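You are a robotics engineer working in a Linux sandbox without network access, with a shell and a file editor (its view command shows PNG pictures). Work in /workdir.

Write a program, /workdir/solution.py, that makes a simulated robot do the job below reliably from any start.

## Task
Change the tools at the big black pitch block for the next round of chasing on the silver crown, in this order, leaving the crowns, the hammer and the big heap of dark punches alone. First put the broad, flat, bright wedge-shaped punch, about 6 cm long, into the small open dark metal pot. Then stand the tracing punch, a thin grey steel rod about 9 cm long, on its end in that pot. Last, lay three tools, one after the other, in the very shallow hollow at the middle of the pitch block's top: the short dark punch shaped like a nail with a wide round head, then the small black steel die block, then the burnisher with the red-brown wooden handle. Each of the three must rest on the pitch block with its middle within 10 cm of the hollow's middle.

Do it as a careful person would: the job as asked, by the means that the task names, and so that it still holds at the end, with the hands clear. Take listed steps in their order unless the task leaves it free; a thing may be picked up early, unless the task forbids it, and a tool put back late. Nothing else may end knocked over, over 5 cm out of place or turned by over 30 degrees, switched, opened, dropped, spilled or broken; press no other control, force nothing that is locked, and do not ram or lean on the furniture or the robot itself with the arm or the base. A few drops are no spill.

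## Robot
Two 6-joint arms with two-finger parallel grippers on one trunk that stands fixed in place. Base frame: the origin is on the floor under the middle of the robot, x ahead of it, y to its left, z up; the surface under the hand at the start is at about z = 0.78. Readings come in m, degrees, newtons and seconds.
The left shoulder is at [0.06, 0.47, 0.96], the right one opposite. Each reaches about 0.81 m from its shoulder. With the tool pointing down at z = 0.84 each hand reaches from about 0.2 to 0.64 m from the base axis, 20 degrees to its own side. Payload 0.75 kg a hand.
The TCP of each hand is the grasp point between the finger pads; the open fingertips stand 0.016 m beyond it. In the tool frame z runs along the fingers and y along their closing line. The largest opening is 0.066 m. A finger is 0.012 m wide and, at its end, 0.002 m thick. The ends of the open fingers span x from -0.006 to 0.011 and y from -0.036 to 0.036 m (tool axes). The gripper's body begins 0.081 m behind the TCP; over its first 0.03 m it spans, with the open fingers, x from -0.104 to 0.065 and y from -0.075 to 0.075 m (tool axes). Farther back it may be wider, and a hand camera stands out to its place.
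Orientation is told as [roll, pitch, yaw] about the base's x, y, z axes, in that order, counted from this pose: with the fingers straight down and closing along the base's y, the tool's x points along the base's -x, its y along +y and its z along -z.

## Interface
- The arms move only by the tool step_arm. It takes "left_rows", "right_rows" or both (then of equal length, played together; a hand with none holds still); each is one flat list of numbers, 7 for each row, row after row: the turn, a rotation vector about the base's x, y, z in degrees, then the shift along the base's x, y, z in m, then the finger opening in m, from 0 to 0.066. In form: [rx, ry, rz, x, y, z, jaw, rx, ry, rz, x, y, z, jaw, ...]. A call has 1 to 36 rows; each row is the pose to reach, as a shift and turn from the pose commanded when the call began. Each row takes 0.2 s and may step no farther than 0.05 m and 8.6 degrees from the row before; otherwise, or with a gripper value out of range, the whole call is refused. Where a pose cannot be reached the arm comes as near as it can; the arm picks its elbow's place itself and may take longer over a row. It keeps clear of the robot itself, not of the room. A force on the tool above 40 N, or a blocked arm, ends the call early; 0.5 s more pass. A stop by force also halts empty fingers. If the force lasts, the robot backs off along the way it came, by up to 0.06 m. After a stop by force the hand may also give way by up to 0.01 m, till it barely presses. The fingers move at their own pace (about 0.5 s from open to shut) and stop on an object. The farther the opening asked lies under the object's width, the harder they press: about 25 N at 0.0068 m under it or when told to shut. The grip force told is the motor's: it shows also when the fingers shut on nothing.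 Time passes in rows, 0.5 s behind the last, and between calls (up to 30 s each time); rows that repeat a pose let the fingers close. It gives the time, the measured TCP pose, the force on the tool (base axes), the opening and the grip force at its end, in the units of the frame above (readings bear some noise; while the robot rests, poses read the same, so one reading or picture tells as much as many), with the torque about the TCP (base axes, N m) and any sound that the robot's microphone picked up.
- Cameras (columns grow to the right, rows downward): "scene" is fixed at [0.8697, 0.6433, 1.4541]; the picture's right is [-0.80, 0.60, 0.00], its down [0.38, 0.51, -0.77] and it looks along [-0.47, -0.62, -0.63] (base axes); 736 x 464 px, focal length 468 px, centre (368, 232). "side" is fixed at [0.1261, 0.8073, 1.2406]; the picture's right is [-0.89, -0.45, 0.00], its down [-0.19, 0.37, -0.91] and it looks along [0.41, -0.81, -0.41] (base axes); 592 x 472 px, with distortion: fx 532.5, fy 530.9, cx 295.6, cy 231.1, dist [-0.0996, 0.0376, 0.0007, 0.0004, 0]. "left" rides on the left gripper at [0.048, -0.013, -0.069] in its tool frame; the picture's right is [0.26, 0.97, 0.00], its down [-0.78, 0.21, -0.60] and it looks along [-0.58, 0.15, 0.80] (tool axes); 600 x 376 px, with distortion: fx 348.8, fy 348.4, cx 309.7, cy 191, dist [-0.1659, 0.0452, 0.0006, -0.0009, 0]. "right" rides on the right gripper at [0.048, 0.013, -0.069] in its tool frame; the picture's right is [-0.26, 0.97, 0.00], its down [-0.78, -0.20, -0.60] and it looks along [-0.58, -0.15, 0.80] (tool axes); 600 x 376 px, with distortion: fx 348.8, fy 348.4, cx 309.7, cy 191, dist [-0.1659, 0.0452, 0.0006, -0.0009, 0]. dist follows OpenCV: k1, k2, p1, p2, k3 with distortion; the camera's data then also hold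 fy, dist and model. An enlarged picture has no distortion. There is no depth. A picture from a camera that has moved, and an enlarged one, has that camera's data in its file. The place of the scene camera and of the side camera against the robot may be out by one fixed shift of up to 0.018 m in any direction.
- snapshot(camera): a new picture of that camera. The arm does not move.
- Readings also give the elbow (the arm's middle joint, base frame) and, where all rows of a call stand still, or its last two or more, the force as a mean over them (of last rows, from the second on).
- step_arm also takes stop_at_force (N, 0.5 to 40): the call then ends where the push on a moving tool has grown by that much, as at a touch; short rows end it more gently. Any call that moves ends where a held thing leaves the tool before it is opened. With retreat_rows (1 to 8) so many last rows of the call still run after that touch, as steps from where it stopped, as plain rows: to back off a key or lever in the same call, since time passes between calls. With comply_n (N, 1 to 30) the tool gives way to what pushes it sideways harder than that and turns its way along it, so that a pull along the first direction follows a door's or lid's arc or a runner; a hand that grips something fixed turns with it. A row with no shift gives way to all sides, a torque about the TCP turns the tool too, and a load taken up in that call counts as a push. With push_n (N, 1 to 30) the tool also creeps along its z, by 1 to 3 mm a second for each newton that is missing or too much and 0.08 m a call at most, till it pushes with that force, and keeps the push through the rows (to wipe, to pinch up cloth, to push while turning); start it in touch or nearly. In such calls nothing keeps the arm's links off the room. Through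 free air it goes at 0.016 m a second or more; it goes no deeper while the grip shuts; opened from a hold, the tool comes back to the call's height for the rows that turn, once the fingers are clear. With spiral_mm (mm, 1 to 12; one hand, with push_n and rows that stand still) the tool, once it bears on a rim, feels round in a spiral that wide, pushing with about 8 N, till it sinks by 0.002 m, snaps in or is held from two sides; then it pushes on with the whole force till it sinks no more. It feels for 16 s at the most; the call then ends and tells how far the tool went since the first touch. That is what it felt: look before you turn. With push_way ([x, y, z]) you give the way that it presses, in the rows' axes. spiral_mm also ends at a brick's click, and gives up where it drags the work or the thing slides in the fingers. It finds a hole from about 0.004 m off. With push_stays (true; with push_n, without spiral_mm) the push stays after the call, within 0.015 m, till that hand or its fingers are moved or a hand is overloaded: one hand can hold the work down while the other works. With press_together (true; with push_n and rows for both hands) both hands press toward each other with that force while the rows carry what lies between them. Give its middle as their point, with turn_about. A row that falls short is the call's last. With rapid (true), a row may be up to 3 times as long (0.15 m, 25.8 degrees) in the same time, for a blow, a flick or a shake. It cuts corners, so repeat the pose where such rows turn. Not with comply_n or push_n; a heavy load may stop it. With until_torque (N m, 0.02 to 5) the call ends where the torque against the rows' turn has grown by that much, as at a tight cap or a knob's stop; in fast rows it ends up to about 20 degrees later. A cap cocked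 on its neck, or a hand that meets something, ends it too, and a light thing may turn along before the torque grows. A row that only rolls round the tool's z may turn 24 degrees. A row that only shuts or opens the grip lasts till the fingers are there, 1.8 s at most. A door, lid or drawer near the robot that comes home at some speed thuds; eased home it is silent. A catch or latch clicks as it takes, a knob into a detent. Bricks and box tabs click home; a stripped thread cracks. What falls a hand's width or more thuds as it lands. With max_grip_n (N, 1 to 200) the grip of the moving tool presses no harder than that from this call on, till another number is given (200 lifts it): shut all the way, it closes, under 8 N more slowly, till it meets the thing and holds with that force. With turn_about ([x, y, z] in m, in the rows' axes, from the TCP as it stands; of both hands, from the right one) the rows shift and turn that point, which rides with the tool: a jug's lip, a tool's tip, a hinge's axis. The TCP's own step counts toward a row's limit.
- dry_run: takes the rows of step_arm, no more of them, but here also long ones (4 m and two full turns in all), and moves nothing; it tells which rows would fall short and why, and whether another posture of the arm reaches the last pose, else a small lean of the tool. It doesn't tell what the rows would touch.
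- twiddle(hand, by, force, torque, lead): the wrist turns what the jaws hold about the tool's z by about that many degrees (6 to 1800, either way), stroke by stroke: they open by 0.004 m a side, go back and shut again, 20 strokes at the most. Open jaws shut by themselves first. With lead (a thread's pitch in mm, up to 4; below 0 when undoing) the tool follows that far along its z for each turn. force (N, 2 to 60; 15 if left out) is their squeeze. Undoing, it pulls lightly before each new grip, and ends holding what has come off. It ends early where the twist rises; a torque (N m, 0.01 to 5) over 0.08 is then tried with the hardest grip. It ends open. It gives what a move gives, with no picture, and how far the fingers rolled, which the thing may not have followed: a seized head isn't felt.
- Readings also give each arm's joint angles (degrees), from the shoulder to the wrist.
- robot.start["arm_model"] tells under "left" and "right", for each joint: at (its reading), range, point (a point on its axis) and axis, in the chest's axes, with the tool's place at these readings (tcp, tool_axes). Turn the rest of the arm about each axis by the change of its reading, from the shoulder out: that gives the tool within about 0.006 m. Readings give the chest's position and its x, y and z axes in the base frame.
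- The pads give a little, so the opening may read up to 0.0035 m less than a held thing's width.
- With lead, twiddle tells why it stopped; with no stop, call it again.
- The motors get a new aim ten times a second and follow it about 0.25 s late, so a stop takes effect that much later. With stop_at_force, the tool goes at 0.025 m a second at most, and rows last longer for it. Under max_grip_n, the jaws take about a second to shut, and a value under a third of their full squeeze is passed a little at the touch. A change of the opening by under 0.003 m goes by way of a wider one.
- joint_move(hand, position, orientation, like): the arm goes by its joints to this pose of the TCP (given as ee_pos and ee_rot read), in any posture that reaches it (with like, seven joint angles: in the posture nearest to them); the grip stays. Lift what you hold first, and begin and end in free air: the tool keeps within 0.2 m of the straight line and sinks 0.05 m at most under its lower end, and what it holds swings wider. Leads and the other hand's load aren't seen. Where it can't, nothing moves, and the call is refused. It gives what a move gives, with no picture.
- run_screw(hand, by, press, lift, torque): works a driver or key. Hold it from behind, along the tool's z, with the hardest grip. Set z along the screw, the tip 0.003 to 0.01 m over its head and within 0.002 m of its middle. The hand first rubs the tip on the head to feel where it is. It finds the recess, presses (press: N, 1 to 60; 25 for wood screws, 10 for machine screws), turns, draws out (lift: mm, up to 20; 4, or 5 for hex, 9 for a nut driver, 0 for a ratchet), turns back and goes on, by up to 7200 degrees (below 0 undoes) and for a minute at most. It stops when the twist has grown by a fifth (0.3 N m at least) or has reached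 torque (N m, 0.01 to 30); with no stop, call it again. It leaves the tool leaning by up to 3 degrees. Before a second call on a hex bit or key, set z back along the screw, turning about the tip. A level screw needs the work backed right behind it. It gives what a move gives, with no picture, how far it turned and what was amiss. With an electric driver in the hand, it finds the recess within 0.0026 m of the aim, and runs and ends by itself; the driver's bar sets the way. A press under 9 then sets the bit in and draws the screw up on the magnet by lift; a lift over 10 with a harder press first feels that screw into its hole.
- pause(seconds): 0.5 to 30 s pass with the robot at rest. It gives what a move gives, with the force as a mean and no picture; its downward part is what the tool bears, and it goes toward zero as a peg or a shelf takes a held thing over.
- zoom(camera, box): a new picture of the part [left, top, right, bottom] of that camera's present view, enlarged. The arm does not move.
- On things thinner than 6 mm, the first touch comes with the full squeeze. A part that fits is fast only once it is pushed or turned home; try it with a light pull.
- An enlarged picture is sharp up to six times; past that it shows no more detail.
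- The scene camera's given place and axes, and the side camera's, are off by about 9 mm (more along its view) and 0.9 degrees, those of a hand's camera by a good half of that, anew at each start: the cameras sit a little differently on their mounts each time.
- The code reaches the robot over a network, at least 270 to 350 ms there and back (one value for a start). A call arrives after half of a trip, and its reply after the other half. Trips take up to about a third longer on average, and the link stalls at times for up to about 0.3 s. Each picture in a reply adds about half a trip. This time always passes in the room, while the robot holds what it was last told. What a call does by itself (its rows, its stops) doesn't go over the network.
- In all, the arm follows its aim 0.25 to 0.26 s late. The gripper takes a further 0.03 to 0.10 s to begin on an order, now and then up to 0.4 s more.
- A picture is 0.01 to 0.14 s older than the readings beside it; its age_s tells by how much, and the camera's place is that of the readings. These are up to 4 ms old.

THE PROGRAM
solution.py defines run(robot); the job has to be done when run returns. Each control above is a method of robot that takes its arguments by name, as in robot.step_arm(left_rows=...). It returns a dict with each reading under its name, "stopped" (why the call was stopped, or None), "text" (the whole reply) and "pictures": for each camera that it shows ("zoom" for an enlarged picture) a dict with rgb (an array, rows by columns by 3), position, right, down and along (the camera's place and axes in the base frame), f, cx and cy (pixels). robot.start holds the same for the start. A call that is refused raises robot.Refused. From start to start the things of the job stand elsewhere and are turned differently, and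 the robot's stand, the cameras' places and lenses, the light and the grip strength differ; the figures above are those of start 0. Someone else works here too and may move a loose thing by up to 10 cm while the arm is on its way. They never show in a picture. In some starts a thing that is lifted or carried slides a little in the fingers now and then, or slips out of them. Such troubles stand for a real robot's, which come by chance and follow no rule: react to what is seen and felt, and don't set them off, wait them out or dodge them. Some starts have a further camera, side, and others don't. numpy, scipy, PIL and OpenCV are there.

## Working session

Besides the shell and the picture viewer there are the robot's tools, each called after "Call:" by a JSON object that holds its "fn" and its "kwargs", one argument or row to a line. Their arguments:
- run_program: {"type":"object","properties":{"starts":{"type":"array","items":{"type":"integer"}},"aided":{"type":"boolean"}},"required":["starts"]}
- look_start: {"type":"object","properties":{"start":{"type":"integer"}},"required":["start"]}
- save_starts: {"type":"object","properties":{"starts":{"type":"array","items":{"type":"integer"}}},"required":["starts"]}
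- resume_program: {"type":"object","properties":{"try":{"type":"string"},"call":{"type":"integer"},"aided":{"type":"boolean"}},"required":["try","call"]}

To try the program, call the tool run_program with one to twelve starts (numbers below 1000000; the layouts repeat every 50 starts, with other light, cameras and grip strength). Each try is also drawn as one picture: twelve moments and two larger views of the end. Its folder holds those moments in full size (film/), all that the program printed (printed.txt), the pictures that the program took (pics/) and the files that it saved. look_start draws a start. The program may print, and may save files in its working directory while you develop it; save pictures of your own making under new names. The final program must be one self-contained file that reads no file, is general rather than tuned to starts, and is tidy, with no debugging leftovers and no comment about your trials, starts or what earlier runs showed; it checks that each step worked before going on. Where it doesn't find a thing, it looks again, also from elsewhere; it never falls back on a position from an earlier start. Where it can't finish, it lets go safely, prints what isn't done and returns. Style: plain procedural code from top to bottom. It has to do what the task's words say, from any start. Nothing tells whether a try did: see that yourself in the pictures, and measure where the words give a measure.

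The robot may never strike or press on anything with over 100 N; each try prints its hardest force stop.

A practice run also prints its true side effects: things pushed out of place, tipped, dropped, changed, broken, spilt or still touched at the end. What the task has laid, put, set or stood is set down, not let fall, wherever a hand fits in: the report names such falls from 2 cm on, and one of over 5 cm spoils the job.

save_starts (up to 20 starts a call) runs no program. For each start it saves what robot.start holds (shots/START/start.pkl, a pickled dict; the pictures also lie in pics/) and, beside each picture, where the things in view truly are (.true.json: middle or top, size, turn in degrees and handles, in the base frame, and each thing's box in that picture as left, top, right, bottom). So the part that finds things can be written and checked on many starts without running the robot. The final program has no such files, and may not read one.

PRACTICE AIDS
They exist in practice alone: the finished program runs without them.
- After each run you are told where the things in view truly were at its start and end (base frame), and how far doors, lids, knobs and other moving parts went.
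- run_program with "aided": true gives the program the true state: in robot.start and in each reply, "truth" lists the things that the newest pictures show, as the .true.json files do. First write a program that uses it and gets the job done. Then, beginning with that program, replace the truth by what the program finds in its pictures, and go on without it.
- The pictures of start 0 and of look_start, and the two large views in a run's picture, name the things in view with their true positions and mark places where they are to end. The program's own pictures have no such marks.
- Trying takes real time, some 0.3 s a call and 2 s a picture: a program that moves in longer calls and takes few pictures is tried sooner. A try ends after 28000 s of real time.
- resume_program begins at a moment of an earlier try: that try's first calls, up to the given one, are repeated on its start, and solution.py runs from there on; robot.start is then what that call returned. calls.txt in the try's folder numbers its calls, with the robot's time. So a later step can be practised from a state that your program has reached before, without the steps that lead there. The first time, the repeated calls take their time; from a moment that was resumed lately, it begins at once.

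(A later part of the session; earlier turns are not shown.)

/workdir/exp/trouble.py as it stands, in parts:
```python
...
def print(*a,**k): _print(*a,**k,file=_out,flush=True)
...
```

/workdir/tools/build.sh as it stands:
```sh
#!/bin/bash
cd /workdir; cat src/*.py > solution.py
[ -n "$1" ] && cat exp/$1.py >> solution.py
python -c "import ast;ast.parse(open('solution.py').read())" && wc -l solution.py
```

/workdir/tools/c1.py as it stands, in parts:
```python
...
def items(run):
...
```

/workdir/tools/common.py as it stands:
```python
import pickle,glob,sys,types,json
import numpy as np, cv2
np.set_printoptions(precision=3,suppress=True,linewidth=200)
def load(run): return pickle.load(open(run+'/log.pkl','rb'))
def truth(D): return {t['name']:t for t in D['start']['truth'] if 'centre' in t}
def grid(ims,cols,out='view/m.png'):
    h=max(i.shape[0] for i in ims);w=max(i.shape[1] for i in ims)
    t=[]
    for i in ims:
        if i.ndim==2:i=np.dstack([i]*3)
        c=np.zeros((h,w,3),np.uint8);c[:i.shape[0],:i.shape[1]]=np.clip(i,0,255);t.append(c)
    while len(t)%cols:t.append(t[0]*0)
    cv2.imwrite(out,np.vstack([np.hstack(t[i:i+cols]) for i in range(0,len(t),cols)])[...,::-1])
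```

Call:
{"fn": "run_program", "kwargs": {
  "starts": [302,307]
}}

```text
start 302: the program ran to its end; ended at 418 s after 221 calls; force stops 0; side effects: none; picture: runs/038_start302/film.png
truly, at the start (base frame, m): broad punch middle [0.48, 0.03, 0.854], turned -90.0 degrees; punch pot middle [0.752, 0.311, 0.807], turned 152.0 degrees; tracing punch middle [0.44, -0.09, 0.854], turned -90.0 degrees; punch pot top [0.752, 0.311, 0.784], turned 152.0 degrees; doming punch middle [0.428, 0.357, 0.785], turned -106.0 degrees; pitch block hollow top [0.555, -0.028, 0.842], turned 90.0 degrees; steel die block middle [0.353, 0.272, 0.788], turned 26.0 degrees; burnisher middle [0.488, -0.557, 0.788], turned -123.0 degrees; pitch block middle [0.518, -0.027, 0.819], turned 90.0 degrees; silver offcut middle [0.544, 0.005, 0.843], turned 90.0 degrees
truly, at the end (base frame, m): broad punch middle [0.764, 0.308, 0.813], turned 175.0 degrees; punch pot middle [0.748, 0.309, 0.807], turned 150.0 degrees; tracing punch middle [0.724, 0.305, 0.823], turned 9.0 degrees; punch pot top [0.748, 0.309, 0.784], turned 150.0 degrees; doming punch middle [0.53, -0.031, 0.847], turned -52.0 degrees; pitch block hollow top [0.555, -0.028, 0.842], turned 90.0 degrees; steel die block middle [0.567, 0.038, 0.85], turned 135.0 degrees; burnisher middle [0.554, -0.078, 0.862], turned 30.0 degrees; scale tare button middle [0.594, 0.485, 0.799], slid to -0.0 (shut 0.0, open 0.002); scale middle [0.68, 0.54, 0.789], turned -90.0 degrees
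truly, parts that move: scale tare button slides from 0 (shut) to 2 (open) mm: -0 at the start, -0 to -0 on the way, -0 at the end; far left upper drawer slides from 0 (shut) to 340 (open) mm: 0 at the start, 0 to 0 on the way, 0 at the end
All tools are changed.

start 307: the program ran to its end; ended at 417 s after 219 calls; force stops 0; side effects: none; picture: runs/038_start307/film.png
truly, at the start (base frame, m): broad punch middle [0.48, 0.13, 0.854], turned -90.0 degrees; punch pot middle [0.76, 0.397, 0.807], turned 105.0 degrees; tracing punch middle [0.44, 0.01, 0.854], turned -90.0 degrees; punch pot top [0.76, 0.397, 0.784], turned 105.0 degrees; doming punch middle [0.532, 0.448, 0.785], turned 94.0 degrees; pitch block hollow top [0.555, 0.072, 0.842], turned 90.0 degrees; steel die block middle [0.397, 0.409, 0.788], turned 1.0 degrees; burnisher middle [0.508, -0.485, 0.788], turned -66.0 degrees; pitch block middle [0.518, 0.073, 0.819], turned 90.0 degrees
truly, at the end (base frame, m): broad punch middle [0.775, 0.393, 0.813], turned 162.0 degrees; punch pot middle [0.759, 0.398, 0.807], turned 105.0 degrees; tracing punch middle [0.739, 0.41, 0.824], turned -31.0 degrees; punch pot top [0.759, 0.398, 0.784], turned 105.0 degrees; doming punch middle [0.554, 0.063, 0.847], turned 135.0 degrees; pitch block hollow top [0.555, 0.072, 0.842], turned 90.0 degrees; steel die block middle [0.565, 0.14, 0.85], turned -30.0 degrees; burnisher middle [0.555, 0.011, 0.863], turned 31.0 degrees; scale tare button middle [0.594, 0.585, 0.799], slid to -0.0 (shut 0.0, open 0.002); silver offcut middle [0.544, 0.105, 0.843], turned 90.0 degrees
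truly, parts that move: scale tare button slides from 0 (shut) to 2 (open) mm: -0 at the start, -0 to -0 on the way, -0 at the end; far left upper drawer slides from 0 (shut) to 340 (open) mm: 0 at the start, 0 to 0 on the way, 0 at the end
All tools are changed.
```

Call:
{"fn": "run_program", "kwargs": {
  "starts": [20,21,22,23,24,25,26,27,28,29]
}}

```text
start 20: the program ran to its end; ended at 391 s after 220 calls; force stops 0; side effects: none; picture: runs/039_start20/film.png
truly, at the start (base frame, m): broad punch middle [0.43, 0.13, 0.854], turned -90.0 degrees; punch pot middle [0.555, 0.481, 0.807], turned 70.0 degrees; tracing punch middle [0.39, 0.01, 0.854], turned -90.0 degrees; punch pot top [0.555, 0.481, 0.784], turned 70.0 degrees; doming punch middle [0.429, 0.38, 0.785], turned -115.0 degrees; pitch block hollow top [0.505, 0.072, 0.842], turned 90.0 degrees; steel die block middle [0.347, 0.396, 0.788], turned -111.0 degrees; burnisher middle [0.475, -0.328, 0.788], turned 111.0 degrees; pitch block middle [0.468, 0.073, 0.819], turned 90.0 degrees; scale tare button middle [0.544, 0.585, 0.799], slid to -0.0 (shut 0.0, open 0.002); scale middle [0.63, 0.64, 0.789], turned -90.0 degrees
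truly, at the end (base frame, m): broad punch middle [0.565, 0.472, 0.812], turned 140.0 degrees; punch pot middle [0.555, 0.481, 0.807], turned 70.0 degrees; tracing punch middle [0.546, 0.503, 0.824], turned -92.0 degrees; punch pot top [0.555, 0.481, 0.784], turned 70.0 degrees; doming punch middle [0.509, 0.058, 0.848], turned -15.0 degrees; pitch block hollow top [0.505, 0.072, 0.842], turned 90.0 degrees; steel die block middle [0.517, 0.141, 0.85], turned -30.0 degrees; burnisher middle [0.497, 0.009, 0.863], turned 16.0 degrees; scale tare button middle [0.544, 0.585, 0.799], slid to -0.0 (shut 0.0, open 0.002); silver offcut middle [0.494, 0.105, 0.843], turned 90.0 degrees; scale middle [0.63, 0.64, 0.789], turned -90.0 degrees
truly, parts that move: scale tare button slides from 0 (shut) to 2 (open) mm: -0 at the start, -0 to -0 on the way, -0 at the end
All tools are changed.

start 21: the program ran to its end; ended at 408 s after 204 calls; force stops 0; side effects: none; picture: runs/039_start21/film.png
truly, at the start (base frame, m): broad punch middle [0.48, 0.08, 0.854], turned -90.0 degrees; punch pot middle [0.639, 0.397, 0.807], turned 36.0 degrees; tracing punch middle [0.44, -0.04, 0.854], turned -90.0 degrees; punch pot top [0.639, 0.397, 0.784], turned 36.0 degrees; doming punch middle [0.541, 0.383, 0.785], turned 129.0 degrees; pitch block hollow top [0.555, 0.022, 0.842], turned 90.0 degrees; steel die block middle [0.369, 0.332, 0.788], turned -142.0 degrees; burnisher middle [0.656, -0.431, 0.788], turned -70.0 degrees; pitch block middle [0.518, 0.023, 0.819], turned 90.0 degrees
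truly, at the end (base frame, m): broad punch middle [0.642, 0.39, 0.812], turned 112.0 degrees; punch pot middle [0.638, 0.403, 0.807], turned 36.0 degrees; tracing punch middle [0.633, 0.427, 0.824], turned -67.0 degrees; punch pot top [0.638, 0.403, 0.784], turned 36.0 degrees; doming punch middle [0.548, 0.008, 0.847], turned 135.0 degrees; pitch block hollow top [0.555, 0.022, 0.842], turned 90.0 degrees; steel die block middle [0.567, 0.088, 0.85], turned -30.0 degrees; burnisher middle [0.554, -0.04, 0.863], turned 31.0 degrees
truly, parts that move: far left upper drawer slides from 0 (shut) to 340 (open) mm: 0 at the start, 0 to 0 on the way, 0 at the end; scale tare button slides from 0 (shut) to 2 (open) mm: -0 at the start, -0 to -0 on the way, -0 at the end
All tools are changed.

start 22: the program ran to its end; ended at 414 s after 219 calls; force stops 0; side effects: none; picture: runs/039_start22/film.png
truly, at the start (base frame, m): broad punch middle [0.48, 0.08, 0.854], turned -90.0 degrees; punch pot middle [0.622, 0.448, 0.807], turned -94.0 degrees; tracing punch middle [0.44, -0.04, 0.854], turned -90.0 degrees; punch pot top [0.622, 0.448, 0.784], turned -94.0 degrees; doming punch middle [0.42, 0.409, 0.785], turned 74.0 degrees; pitch block hollow top [0.555, 0.022, 0.842], turned 90.0 degrees; steel die block middle [0.37, 0.399, 0.788], turned 8.0 degrees; burnisher middle [0.527, -0.341, 0.788], turned -108.0 degrees; pitch block middle [0.518, 0.023, 0.819], turned 90.0 degrees; silver offcut middle [0.544, 0.055, 0.843], turned 90.0 degrees; scale tare button middle [0.594, 0.535, 0.799], slid to -0.0 (shut 0.0, open 0.002); middle left upper drawer middle [0.477, -0.175, 0.637], slid to 0.0 (shut 0.0, open 0.34)
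truly, at the end (base frame, m): broad punch middle [0.629, 0.459, 0.813], turned -122.0 degrees; punch pot middle [0.62, 0.445, 0.807], turned -95.0 degrees; tracing punch middle [0.609, 0.423, 0.824], turned 59.0 degrees; punch pot top [0.62, 0.445, 0.784], turned -95.0 degrees; doming punch middle [0.539, 0.01, 0.847], turned 135.0 degrees; pitch block hollow top [0.555, 0.022, 0.842], turned 90.0 degrees; steel die block middle [0.564, 0.089, 0.85], turned 119.0 degrees; burnisher middle [0.556, -0.037, 0.861], turned -148.0 degrees; scale tare button middle [0.594, 0.535, 0.799], slid to -0.0 (shut 0.0, open 0.002)
truly, parts that move: scale tare button slides from 0 (shut) to 2 (open) mm: -0 at the start, -0 to -0 on the way, -0 at the end; middle left upper drawer slides from 0 (shut) to 340 (open) mm: 0 at the start, 0 to 0 on the way, 0 at the end
All tools are changed.

start 23: the program ran to its end; ended at 414 s after 221 calls; force stops 0; side effects: none; picture: runs/039_start23/film.png
truly, at the start (base frame, m): broad punch middle [0.48, 0.03, 0.854], turned -90.0 degrees; punch pot middle [0.53, 0.397, 0.807], turned 69.0 degrees; tracing punch middle [0.44, -0.09, 0.854], turned -90.0 degrees; punch pot top [0.53, 0.397, 0.784], turned 69.0 degrees; doming punch middle [0.439, 0.33, 0.785], turned -140.0 degrees; pitch block hollow top [0.555, -0.028, 0.842], turned 90.0 degrees; steel die block middle [0.392, 0.321, 0.788], turned 102.0 degrees; burnisher middle [0.553, -0.402, 0.788], turned 116.0 degrees; pitch block middle [0.518, -0.027, 0.819], turned 90.0 degrees
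truly, at the end (base frame, m): broad punch middle [0.528, 0.383, 0.812], turned 80.0 degrees; punch pot middle [0.53, 0.398, 0.807], turned 68.0 degrees; tracing punch middle [0.535, 0.421, 0.824], turned -101.0 degrees; punch pot top [0.53, 0.398, 0.784], turned 68.0 degrees; doming punch middle [0.536, -0.044, 0.847], turned 135.0 degrees; pitch block hollow top [0.555, -0.028, 0.842], turned 90.0 degrees; steel die block middle [0.563, 0.041, 0.85], turned 149.0 degrees; burnisher middle [0.545, -0.091, 0.863], turned 15.0 degrees; scale tare button middle [0.594, 0.485, 0.799], slid to -0.0 (shut 0.0, open 0.002); scale middle [0.68, 0.54, 0.789], turned -90.0 degrees
truly, parts that move: scale tare button slides from 0 (shut) to 2 (open) mm: -0 at the start, -0 to -0 on the way, -0 at the end; far left upper drawer slides from 0 (shut) to 340 (open) mm: 0 at the start, 0 to 0 on the way, 0 at the end
All tools are changed.

start 24: the program ran to its end; ended at 399 s after 223 calls; force stops 0; side effects: none; picture: runs/039_start24/film.png
truly, at the start (base frame, m): broad punch middle [0.43, 0.13, 0.854], turned -90.0 degrees; punch pot middle [0.459, 0.485, 0.807], turned 108.0 degrees; tracing punch middle [0.39, 0.01, 0.854], turned -90.0 degrees; punch pot top [0.459, 0.485, 0.784], turned 108.0 degrees; doming punch middle [0.405, 0.384, 0.785], turned -113.0 degrees; pitch block hollow top [0.505, 0.072, 0.842], turned 90.0 degrees; steel die block middle [0.313, 0.407, 0.788], turned 41.0 degrees; burnisher middle [0.464, -0.325, 0.788], turned -86.0 degrees; scale tare button middle [0.544, 0.585, 0.799], slid to -0.0 (shut 0.0, open 0.002); silver offcut middle [0.494, 0.105, 0.843], turned 90.0 degrees; scale middle [0.63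, 0.64, 0.789], turned -90.0 degrees; pointed punch middle [0.675, -0.681, 0.782], turned 135.0 degrees; green plastic cap middle [0.723, -0.615, 0.785], turned -111.0 degrees; round punch middle [0.737, -0.579, 0.782], turned -99.0 degrees; liner punch middle [0.705, -0.658, 0.783], turned 162.0 degrees; round punch middle [0.746, -0.581, 0.784], turned -97.0 degrees
truly, at the end (base frame, m): broad punch middle [0.474, 0.499, 0.815], turned -147.0 degrees; punch pot middle [0.458, 0.485, 0.807], turned 109.0 degrees; tracing punch middle [0.445, 0.465, 0.823], turned 79.0 degrees; punch pot top [0.458, 0.485, 0.784], turned 109.0 degrees; doming punch middle [0.497, 0.057, 0.847], turned 156.0 degrees; pitch block hollow top [0.505, 0.072, 0.842], turned 90.0 degrees; steel die block middle [0.513, 0.142, 0.85], turned 135.0 degrees; burnisher middle [0.499, 0.009, 0.863], turned 14.0 degrees; scale tare button middle [0.544, 0.585, 0.799], slid to -0.0 (shut 0.0, open 0.002); silver offcut middle [0.494, 0.105, 0.843], turned 90.0 degrees; scale middle [0.63, 0.64, 0.789], turned -90.0 degrees
truly, parts that move: scale tare button slides from 0 (shut) to 2 (open) mm: -0 at the start, -0 to -0 on the way, -0 at the end
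All tools are changed.

start 25: the program ran to its end; ended at 386 s after 212 calls; force stops 0; side effects: none; picture: runs/039_start25/film.png
truly, at the start (base frame, m): broad punch middle [0.48, 0.13, 0.854], turned -90.0 degrees; punch pot middle [0.759, 0.427, 0.807], turned -155.0 degrees; tracing punch middle [0.44, 0.01, 0.854], turned -90.0 degrees; punch pot top [0.759, 0.427, 0.784], turned -155.0 degrees; doming punch middle [0.412, 0.366, 0.785], turned -36.0 degrees; pitch block hollow top [0.555, 0.072, 0.842], turned 90.0 degrees; steel die block middle [0.387, 0.449, 0.788], turned 75.0 degrees; burnisher middle [0.528, -0.313, 0.788], turned 5.0 degrees; pitch block middle [0.518, 0.073, 0.819], turned 90.0 degrees; middle left upper drawer middle [0.477, -0.125, 0.637], slid to 0.0 (shut 0.0, open 0.34)
truly, at the end (base frame, m): broad punch middle [0.769, 0.43, 0.812], turned -172.0 degrees; punch pot middle [0.755, 0.426, 0.807], turned -156.0 degrees; tracing punch middle [0.735, 0.414, 0.824], turned 20.0 degrees; punch pot top [0.755, 0.426, 0.784], turned -156.0 degrees; doming punch middle [0.553, 0.058, 0.847], turned -36.0 degrees; pitch block hollow top [0.555, 0.072, 0.842], turned 90.0 degrees; steel die block middle [0.566, 0.14, 0.85], turned -150.0 degrees; burnisher middle [0.552, 0.011, 0.862], turned 15.0 degrees; scale tare button middle [0.594, 0.585, 0.799], slid to -0.0 (shut 0.0, open 0.002); far left upper drawer middle [0.477, 0.445, 0.637], slid to 0.0 (shut 0.0, open 0.34); silver offcut middle [0.544, 0.105, 0.843], turned 90.0 degrees
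truly, parts that move: middle left upper drawer slides from 0 (shut) to 340 (open) mm: 0 at the start, 0 to 0 on the way, 0 at the end; scale tare button slides from 0 (shut) to 2 (open) mm: -0 at the start, -0 to -0 on the way, -0 at the end; far left upper drawer slides from 0 (shut) to 340 (open) mm: 0 at the start, 0 to 0 on the way, 0 at the end; middle left lower drawer slides from 0 (shut) to 340 (open) mm: 0 at the start, 0 to 0 on the way, 0 at the end; far left lower drawer slides from 0 (shut) to 340 (open) mm: 0 at the start, 0 to 0 on the way, 0 at the end
All tools are changed.

start 26: the program ran to its end; ended at 421 s after 218 calls; force stops 0; side effects: none; picture: runs/039_start26/film.png
truly, at the start (base frame, m): broad punch middle [0.43, 0.13, 0.854], turned -90.0 degrees; punch pot middle [0.677, 0.412, 0.807], turned 106.0 degrees; tracing punch middle [0.39, 0.01, 0.854], turned -90.0 degrees; punch pot top [0.677, 0.412, 0.784], turned 106.0 degrees; doming punch middle [0.483, 0.375, 0.785], turned -124.0 degrees; pitch block hollow top [0.505, 0.072, 0.842], turned 90.0 degrees; steel die block middle [0.344, 0.402, 0.788], turned 122.0 degrees; burnisher middle [0.676, -0.288, 0.788], turned 28.0 degrees; pitch block middle [0.468, 0.073, 0.819], turned 90.0 degrees; silver offcut middle [0.494, 0.105, 0.843], turned 90.0 degrees; middle left upper drawer middle [0.427, -0.125, 0.637], slid to 0.0 (shut 0.0, open 0.34); scale tare button middle [0.544, 0.585, 0.799], slid to -0.0 (shut 0.0, open 0.002)
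truly, at the end (base frame, m): broad punch middle [0.684, 0.407, 0.812], turned 145.0 degrees; punch pot middle [0.673, 0.415, 0.807], turned 105.0 degrees; tracing punch middle [0.657, 0.433, 0.824], turned -39.0 degrees; punch pot top [0.673, 0.415, 0.784], turned 105.0 degrees; doming punch middle [0.509, 0.055, 0.848], turned -18.0 degrees; pitch block hollow top [0.505, 0.072, 0.842], turned 90.0 degrees; steel die block middle [0.52, 0.136, 0.85], turned 148.0 degrees; burnisher middle [0.506, 0.014, 0.862], turned 16.0 degrees; scale tare button middle [0.544, 0.585, 0.799], slid to -0.0 (shut 0.0, open 0.002); far left upper drawer middle [0.427, 0.445, 0.637], slid to 0.0 (shut 0.0, open 0.34); silver offcut middle [0.494, 0.105, 0.843], turned 90.0 degrees; scale middle [0.63, 0.64, 0.789], turned -90.0 degrees
truly, parts that move: middle left upper drawer slides from 0 (shut) to 340 (open) mm: 0 at the start, 0 to 0 on the way, 0 at the end; scale tare button slides from 0 (shut) to 2 (open) mm: -0 at the start, -0 to -0 on the way, -0 at the end; far left upper drawer slides from 0 (shut) to 340 (open) mm: 0 at the start, 0 to 0 on the way, 0 at the end; middle left lower drawer slides from 0 (shut) to 340 (open) mm: 0 at the start, 0 to 0 on the way, 0 at the end
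All tools are changed.

start 27: the program ran to its end; ended at 413 s after 215 calls; force stops 0; side effects: none; picture: runs/039_start27/film.png
truly, at the start (base frame, m): broad punch middle [0.48, 0.13, 0.854], turned -90.0 degrees; punch pot middle [0.733, 0.42, 0.807], turned 155.0 degrees; tracing punch middle [0.44, 0.01, 0.854], turned -90.0 degrees; punch pot top [0.733, 0.42, 0.784], turned 155.0 degrees; doming punch middle [0.481, 0.453, 0.785], turned 151.0 degrees; pitch block hollow top [0.555, 0.072, 0.842], turned 90.0 degrees; steel die block middle [0.371, 0.464, 0.788], turned -105.0 degrees; burnisher middle [0.737, -0.347, 0.788], turned -27.0 degrees; pitch block middle [0.518, 0.073, 0.819], turned 90.0 degrees
truly, at the end (base frame, m): broad punch middle [0.742, 0.415, 0.813], turned 150.0 degrees; punch pot middle [0.727, 0.423, 0.807], turned 155.0 degrees; tracing punch middle [0.705, 0.436, 0.824], turned -29.0 degrees; punch pot top [0.727, 0.423, 0.784], turned 155.0 degrees; doming punch middle [0.549, 0.058, 0.847], turned -14.0 degrees; pitch block hollow top [0.555, 0.072, 0.842], turned 90.0 degrees; steel die block middle [0.574, 0.142, 0.85], turned 30.0 degrees; burnisher middle [0.55, 0.007, 0.863], turned 31.0 degrees; scale tare button middle [0.594, 0.585, 0.799], slid to -0.0 (shut 0.0, open 0.002); silver offcut middle [0.544, 0.105, 0.843], turned 90.0 degrees
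truly, parts that move: scale tare button slides from 0 (shut) to 2 (open) mm: -0 at the start, -0 to -0 on the way, -0 at the end
All tools are changed.

start 28: the program ran to its end; ended at 423 s after 217 calls; force stops 0; side effects: none; picture: runs/039_start28/film.png
truly, at the start (base frame, m): broad punch middle [0.43, 0.08, 0.854], turned -90.0 degrees; punch pot middle [0.552, 0.431, 0.807], turned 144.0 degrees; tracing punch middle [0.39, -0.04, 0.854], turned -90.0 degrees; punch pot top [0.552, 0.431, 0.784], turned 144.0 degrees; doming punch middle [0.375, 0.345, 0.785], turned 143.0 degrees; pitch block hollow top [0.505, 0.022, 0.842], turned 90.0 degrees; steel die block middle [0.356, 0.417, 0.788], turned 151.0 degrees; burnisher middle [0.602, -0.473, 0.788], turned -48.0 degrees; pitch block middle [0.468, 0.023, 0.819], turned 90.0 degrees; scale tare button middle [0.544, 0.535, 0.799], slid to -0.0 (shut 0.0, open 0.002); far left upper drawer middle [0.427, 0.395, 0.637], slid to 0.0 (shut 0.0, open 0.34); scale middle [0.63, 0.59, 0.789], turned -90.0 degrees
truly, at the end (base frame, m): broad punch middle [0.557, 0.418, 0.812], turned 108.0 degrees; punch pot middle [0.552, 0.431, 0.807], turned 144.0 degrees; tracing punch middle [0.552, 0.45, 0.821], turned -93.0 degrees; punch pot top [0.552, 0.431, 0.784], turned 144.0 degrees; doming punch middle [0.51, 0.008, 0.848], turned 134.0 degrees; pitch block hollow top [0.505, 0.022, 0.842], turned 90.0 degrees; steel die block middle [0.521, 0.088, 0.85], turned 135.0 degrees; burnisher middle [0.518, -0.04, 0.86], turned 15.0 degrees; scale tare button middle [0.544, 0.535, 0.799], slid to -0.0 (shut 0.0, open 0.002); scale middle [0.63, 0.59, 0.789], turned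 -90.0 degrees; far left upper drawer middle [0.427, 0.395, 0.637], slid to 0.0 (shut 0.0, open 0.34)
truly, parts that move: scale tare button slides from 0 (shut) to 2 (open) mm: -0 at the start, -0 to -0 on the way, -0 at the end; far left upper drawer slides from 0 (shut) to 340 (open) mm: 0 at the start, 0 to 0 on the way, 0 at the end; middle left upper drawer slides from 0 (shut) to 340 (open) mm: 0 at the start, 0 to 0 on the way, 0 at the end; middle left lower drawer slides from 0 (shut) to 340 (open) mm: 0 at the start, 0 to 0 on the way, 0 at the end
All tools are changed.

start 29: the program ran to its end; ended at 428 s after 224 calls; force stops 0; side effects: none; picture: runs/039_start29/film.png
truly, at the start (base frame, m): broad punch middle [0.43, 0.13, 0.854], turned -90.0 degrees; punch pot middle [0.591, 0.485, 0.807], turned 54.0 degrees; tracing punch middle [0.39, 0.01, 0.854], turned -90.0 degrees; punch pot top [0.591, 0.485, 0.784], turned 54.0 degrees; doming punch middle [0.488, 0.441, 0.785], turned -162.0 degrees; pitch block hollow top [0.505, 0.072, 0.842], turned 90.0 degrees; steel die block middle [0.333, 0.467, 0.788], turned -180.0 degrees; burnisher middle [0.449, -0.326, 0.788], turned -93.0 degrees; pointed punch middle [0.675, -0.681, 0.782], turned 135.0 degrees; green plastic cap middle [0.723, -0.615, 0.785], turned -111.0 degrees; round punch middle [0.737, -0.579, 0.782], turned -99.0 degrees; liner punch middle [0.705, -0.658, 0.783], turned 162.0 degrees; round punch middle [0.746, -0.581, 0.784], turned -97.0 degrees; liner punch middle [0.725, -0.641, 0.783], turned -113.0 degrees
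truly, at the end (base frame, m): broad punch middle [0.595, 0.496, 0.812], turned -115.0 degrees; punch pot middle [0.591, 0.483, 0.807], turned 53.0 degrees; tracing punch middle [0.59, 0.46, 0.824], turned 105.0 degrees; punch pot top [0.591, 0.483, 0.784], turned 53.0 degrees; doming punch middle [0.5, 0.06, 0.847], turned 150.0 degrees; pitch block hollow top [0.505, 0.072, 0.842], turned 90.0 degrees; steel die block middle [0.519, 0.136, 0.85], turned -61.0 degrees; burnisher middle [0.499, 0.007, 0.863], turned 30.0 degrees; scale tare button middle [0.544, 0.585, 0.799], slid to -0.0 (shut 0.0, open 0.002); silver offcut middle [0.494, 0.105, 0.843], turned 90.0 degrees; scale middle [0.63, 0.64, 0.789], turned -90.0 degrees
truly, parts that move: scale tare button slides from 0 (shut) to 2 (open) mm: -0 at the start, -0 to -0 on the way, -0 at the end
All tools are changed.
```

```bash
cd /workdir && cat tools/sum.py | head -40; ls runs/039_start28 runs/039_start28/film; ls runs/039_start28/pics | tail -30; python - <<'EOF'
import numpy as np
R={20:((.505,.072),(.509,.058),(.517,.141),(.497,.009),(.555,.481),(.565,.472),(.546,.503),(.555,.481)),
21:((.555,.022),(.548,.008),(.567,.088),(.554,-.04),(.638,.403),(.642,.39),(.633,.427),(.639,.397)),
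22:((.555,.022),(.539,.01),(.564,.089),(.556,-.037),(.62,.445),(.629,.459),(.609,.423),(.622,.448)),
23:((.555,-.028),(.536,-.044),(.563,.041),(.545,-.091),(.53,.398),(.528,.383),(.535,.421),(.53,.397)),
24:((.505,.072),(.497,.057),(.513,.142),(.499,.009),(.458,.485),(.474,.499),(.445,.465),(.459,.485)),
25:((.555,.072),(.553,.058),(.566,.14),(.552,.011),(.755,.426),(.769,.43),(.735,.414),(.759,.427)),
26:((.505,.072),(.509,.055),(.52,.136),(.506,.014),(.673,.415),(.684,.407),(.657,.433),(.677,.412)),
27:((.555,.072),(.549,.058),(.574,.142),(.55,.007),(.727,.423),(.742,.415),(.705,.436),(.733,.42)),
28:((.505,.022),(.51,.008),(.521,.088),(.518,-.04),(.552,.431),(.557,.418),(.552,.45),(.552,.431)),
29:((.505,.072),(.5,.06),(.519,.136),(.499,.007),(.591,.483),(.595,.496),(.59,.46),(.591,.485))}
for s,v in R.items():
    v=np.array(v); d=lambda a,b:round(1000*np.linalg.norm(v[a]-v[b]))
    print(s,'from hollow mm',d(1,0),d(2,0),d(3,0),'| from pot axis',d(5,4),d(6,4),'| pot moved',d(4,7))
EOF
```

```text
import sys,re;sys.path.insert(0,'tools')
from common import *
# one line a run: final state and whatever was out of the ordinary
for run in sys.argv[1:]:
    L=open(run+'/trace.txt').read();D=load(run)
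    hol=np.array([t['top'] for t in D['start']['truth'] if t['name']=='pitch block hollow'][0])*1000
    F=re.search(r'FINAL (.*)',L)[1].split(' ; ');out=[]
    for i,f in enumerate(F):
        m=re.search(r'\[(.*?)\] y(-?\d+) t(-?\d+)',f);p=np.array(m[1].split(),float)
        if i==0: pot=p
        elif i<3: out.append('%s r%.0f z%.0f t%s'%(f[:4],np.linalg.norm((p-pot)[:2]),p[2],m[3]))
        else: out.append('%s d%.0f z%.0f t%s'%(f[:4],np.linalg.norm((p-hol)[:2]),p[2],m[3]))
    odd=[l.strip()[:150] for l in L.split('\n') if re.search(r'-> (False|None) .|STOP|SOUND|MOVED|slipped|Not done|Error|cannot|False|search',l) and not re.search('let_go|survey',l)]
    print(run[5:],' | '.join(out),re.search(r'END clock (\d+)',L)[1]+'s')
    for o in odd[:8]: print('      ',o)
runs/039_start28:
calls.txt
film
film.png
pics
printed.txt
solution.py

runs/039_start28/film:
00_0s.png
01_27s.png
02_46s.png
03_76s.png
04_121s.png
05_143s.png
06_173s.png
07_207s.png
08_243s.png
09_304s.png
10_361s.png
11_423s.png
115_left.json
115_left.png
127_left.json
127_left.png
131_left.json
131_left.png
134_left.json
134_left.png
136_left.json
136_left.png
138_left.json
138_left.png
172_left.json
172_left.png
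174_left.json
174_left.png
176_left.json
176_left.png
209_left.json
209_left.png
212_right.json
212_right.png
215_right.json
215_right.png
244_right.json
244_right.png
248_left.json
248_left.png
250_left.json
250_left.png
20 from hollow mm 15 70 64 | from pot axis 13 24 | pot moved 0
21 from hollow mm 16 67 62 | from pot axis 14 25 | pot moved 6
22 from hollow mm 20 68 59 | from pot axis 17 25 | pot moved 4
23 from hollow mm 25 69 64 | from pot axis 15 24 | pot moved 1
24 from hollow mm 17 70 63 | from pot axis 21 24 | pot moved 1
25 from hollow mm 14 69 61 | from pot axis 15 23 | pot moved 4
26 from hollow mm 17 66 58 | from pot axis 14 24 | pot moved 5
27 from hollow mm 15 73 65 | from pot axis 17 26 | pot moved 7
28 from hollow mm 15 68 63 | from pot axis 14 19 | pot moved 0
29 from hollow mm 13 66 65 | from pot axis 14 23 | pot moved 2
```

View /workdir/runs/039_start28/film.png

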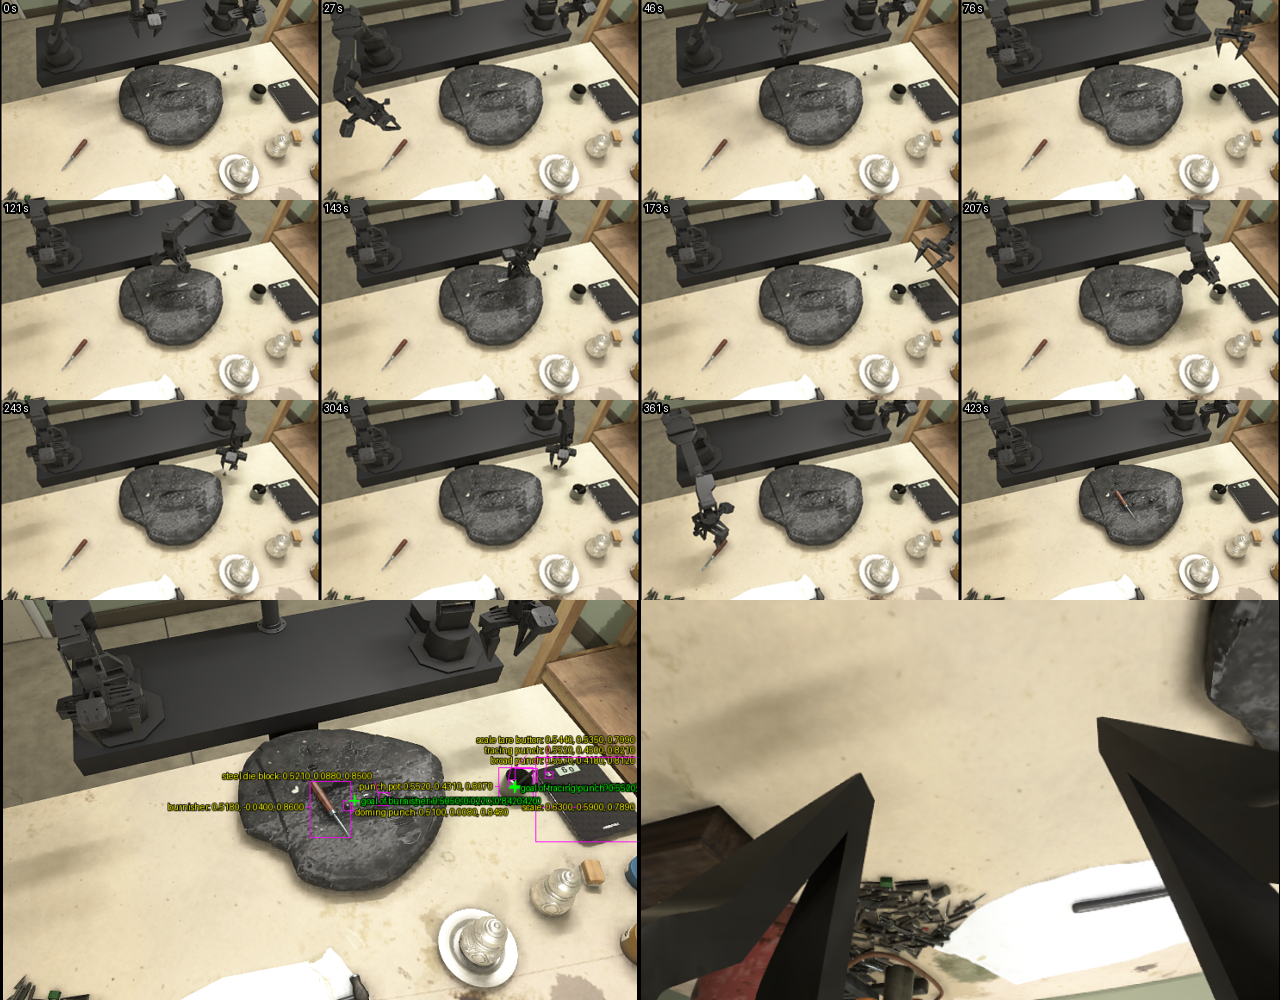

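```bash
cd /workdir && python - <<'EOF'
import cv2,glob,numpy as np
r='runs/039_start28/'
fs=sorted(glob.glob(r+'pics/*_left.png'))
print([f.split('/')[-1] for f in fs])
ims=[cv2.imread(r+'pics/%s_left.png'%n) for n in ('115','127','131')]
e=cv2.imread(r+'film/11_423s.png');print(e.shape)
h,w=e.shape[:2];cx,cy=int(w*0.81),int(h*0.45)
c=cv2.resize(e[cy-38:cy+37,cx-60:cx+60],(600,376),interpolation=cv2.INTER_CUBIC)
cv2.imwrite('view/pot28.png',np.vstack([np.hstack(ims[:2]),np.hstack([ims[2],c])]))
EOF
```

```text
['000_left.png', '032_left.png', '034_left.png', '037_left.png', '039_left.png', '043_left.png', '046_left.png', '048_left.png', '051_left.png', '053_left.png', '057_left.png', '059_left.png', '076_left.png', '090_left.png', '095_left.png', '097_left.png', '100_left.png', '115_left.png', '127_left.png', '131_left.png', '134_left.png', '136_left.png', '138_left.png', '172_left.png', '174_left.png', '176_left.png', '209_left.png', '248_left.png', '250_left.png']
(400, 640, 3)
```

View /workdir/view/pot28.png

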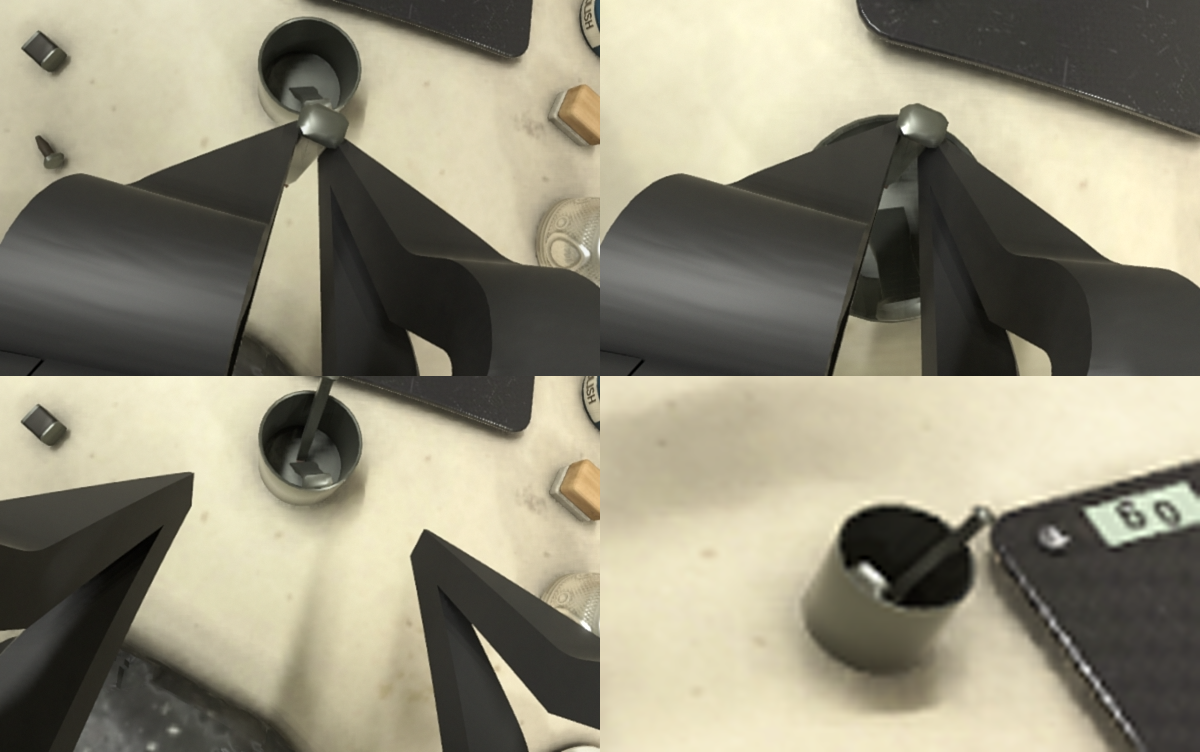

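```bash
cd /workdir; cat exp/dbg.py
```

```text
# ======== dev wrapper
import pickle,time,functools,traceback
_run=run
_out=open('trace.txt','w');_print=print
def print(*a,**k): _print(*a,**k,file=_out,flush=True)
_N={'pot':'punch pot','broad punch':'broad punch','tracing punch':'tracing punch','nail punch':'doming punch','die block':'steel die block','burnisher':'burnisher'}
_log=[];_S=SimpleNamespace(n=0,clock=0,truth={},depth=0,job=None)
def _f(v): return np.array2string(np.asarray(v,float),precision=1,suppress_small=True,max_line_width=300)
def _mm(p): return _f(np.r_[np.array(p[:3])*1000,p[3:]])
def _trace(name,show=lambda r,*a,**k:''):
    fn=globals()[name]
    @functools.wraps(fn)
    def w(*a,**k):
        t=time.process_time();_S.depth+=1
        try: r=fn(*a,**k)
        finally: _S.depth-=1
        try: s=show(r,*a,**k)
        except Exception as e: s='ERR %r'%e
        print('#%3d t%5.0f %s%s -> %s %s (cpu %.1f)'%(_S.n,_S.clock,' '*_S.depth,name,r if isinstance(r,(bool,np.bool_,str)) or r is None else 'obj',s,time.process_time()-t));return r
    globals()[name]=w
def _thing(job,name):
    if name not in job.things: return name+' unknown'
    th=job.things[name];s='%s %s sc %s'%(name,_mm(th.pose),' '.join('%.2f'%x.score for x in th.sightings[-3:]))
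    t=_S.truth.get(_N[name])
    return s+_true(name)
def _true(name):
    t=_S.truth.get(_N[name])
    return ' | true %s y%.0f t%.0f #%d'%(_mm(t['centre']),t['yaw'],t.get('tilt',0),t['n']) if t else ''
def _held(arm):
    if not arm.held: return ''
    h=arm.held;w=arm.axes@h.axes[:,0]
    return ' held %s y%.0f t%.0f'%(_mm(arm.pos+arm.axes@h.pos),np.degrees(np.arctan2(w[1],w[0])),-np.degrees(np.arcsin(w[2])))+_true(h.name)
def _inhand(r):
    for a in _S.job.arms:
        t=a.held and _S.truth.get(_N[a.held.name])
        if t and t['n']==_S.n:
            p,ax=forward(a,inverse(a,np.array(r[a.name+'_ee_pos']),turn('zyx',*r[a.name+'_ee_rot'][::-1])@TOOL_DOWN)+a.errors[:6])
            c=(t['centre']-p)@ax*1000;o=getattr(a.held,'mon',None)
            if o is None or length(c-o)>3.5: print('   INHAND',a.held.name,'#%d'%_S.n,_f(c),'believed',_f(a.held.pos*1000),'w %.1f'%(r[a.name+'_grip_width']*1000),'' if o is None else 'SLID');a.held.mon=c
def _ax(axes):
    z=axes[:,2];return 'tilt %.0f head %.0f y.z %.2f x.z %.2f'%(np.degrees(np.arccos(-z[2])),np.degrees(np.arctan2(z[1],z[0])),axes[2,1],axes[2,0])
def run(robot):
    class W:
        start=robot.start;Refused=robot.Refused
        def __getattr__(s,k):
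            fn=getattr(robot,k)
            def call(**kw):
                r=fn(**kw);_S.n+=1;_S.clock=r.get('clock',_S.clock)
                for t in r.get('truth') or []:
                    if 'centre' in t:
                        o=_S.truth.get(t['name']);busy=[_N[a.held.name] for a in (_S.job.arms if _S.job else []) if a.held]
                        if o and t['name'] in _N.values() and t['name'] not in busy and length(np.subtract(t['centre'],o['centre']))>0.009: print('   MOVED',t['name'],'#%d-%d'%(o['n'],_S.n),_mm(o['centre']),_mm(t['centre']),'yaw',o['yaw'],t['yaw'],'tilt',o.get('tilt'),t.get('tilt'))
                        _S.truth[t['name']]=dict(t,n=_S.n)
                if k=='step_arm' and _S.job: _inhand(r)
                if k in('snapshot','zoom'):
                    _log.append(dict(kind='snap',h=kw['camera'],pic=r['pictures'][kw['camera'] if k=='snapshot' else 'zoom'],tag=str(_S.n),truth=r.get('truth'),zoom=k=='zoom',
                        arms={a.name:dict(errors=a.errors.copy(),width=a.width,camera_pos=a.camera_pos,held=a.held) for a in (_S.job.arms if _S.job else [])}))
                else:
                    _log.append(dict(kind=k,n=_S.n,r={a:b for a,b in r.items() if a not in('pictures',)}))
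                    if r.get('stopped'): print('   STOP',_S.n,r['stopped'])
                    if 'sound' in r['text'] or 'hear' in r['text']: print('   SOUND',_S.n,[l for l in r['text'].split('\n') if 'sound' in l or 'hear' in l])
                return r
            return call
    def sv(r,job):
        return '\n'+'\n'.join('      '+_thing(job,n) for n in job.things)+'\n      block %s specks %d errors %s %s'%(_mm(job.block),len(job.specks),_f(job.arms[0].errors),_f(job.arms[1].errors))
    _sv=survey
    def sv2(job): _S.job=job;return _sv(job)
    globals()['survey']=sv2
    _trace('survey',sv)
    _trace('see',lambda r,job,view,name,*a:_thing(job,name))
    _trace('lies_still',lambda r,job,view,name,*a:_thing(job,name))
    _trace('search',lambda r,job,name,*a:_thing(job,name))
    _trace('plan_pick',lambda r,job,name,*a:'%s %s cost %.1f %s'%(name,r.arm.name,r.cost,_ax(r.axes)))
    _trace('feel_down',lambda r,arm,pos,axes,*a:'aim %s miss %s %s'%(_mm(pos),_mm(arm.pos-pos),_ax(axes))+_held(arm))
    _trace('grasp',lambda r,job,arm,name,*a:'%s w %.1f'%(name,arm.width*1000)+_held(arm))
    _trace('carry',lambda r,job,arm,pos,*a:'aim %s miss %s w %.1f'%(_mm(pos),_mm(arm.pos-pos),arm.width*1000)+_held(arm))
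    for n in TRACE:
        if n in globals(): _trace(n)
    if 'STEPS' in globals():
        for i,st in STEPS.items(): STEPS[i]=tuple(globals().get(x.__name__,x) for x in st)
    try: _run(W())
    except Exception: _print('CRASH',traceback.format_exc().split(chr(10))[-2]);print(traceback.format_exc())
    finally:
        pickle.dump(dict(log=_log,start={k:v for k,v in robot.start.items() if k!='text'}),open('log.pkl','wb'))
        print('FINAL',' ; '.join(n[:5]+_true(n) for n in _N))
        print('END clock',_S.clock,'calls',_S.n,'cpu %.0f'%time.process_time())
TRACE=['put_in_pot','lay_in_hollow','let_go','head_shows']
```

```bash
cd /workdir && sed -n 108,135p runs/039_start28/calls.txt | cut -c1-260
```

```text
108 230.4 s snapshot
109 232.9 s step_arm
110 233.3 s snapshot
111 236.4 s step_arm
112 236.8 s snapshot
113 240.3 s step_arm
114 240.6 s snapshot
115 243.0 s step_arm
116 244.6 s step_arm
117 246.1 s step_arm
118 247.2 s step_arm
119 248.3 s step_arm
120 249.4 s step_arm
121 250.5 s step_arm
122 251.7 s step_arm
123 253.0 s step_arm
124 254.9 s step_arm
125 256.9 s step_arm
126 261.7 s step_arm
127 264.1 s step_arm
128 265.9 s step_arm
129 267.0 s step_arm
130 268.1 s step_arm
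131 269.3 s step_arm
132 270.4 s step_arm
133 271.6 s step_arm
134 272.6 s step_arm
135 273.7 s step_arm
```

```bash
cd /workdir && cp solution.py final_v1.py && ls exp && diff exp/two.py exp/dbg.py; tools/build.sh two
```

```text
dbg.py
e1.py
e2.py
e3.py
e4.py
e5.py
trouble.py
two.py
90,96d89
< STEPS={k:v for k,v in list(STEPS.items())[:2]};BERTHS={}
< _fd=feel_down
< def feel_down(arm,*a):
<     if arm.held: take_view(arm)
<     r=_fd(arm,*a)
<     if arm.held: take_view(arm)
<     return r
1293 solution.py
```

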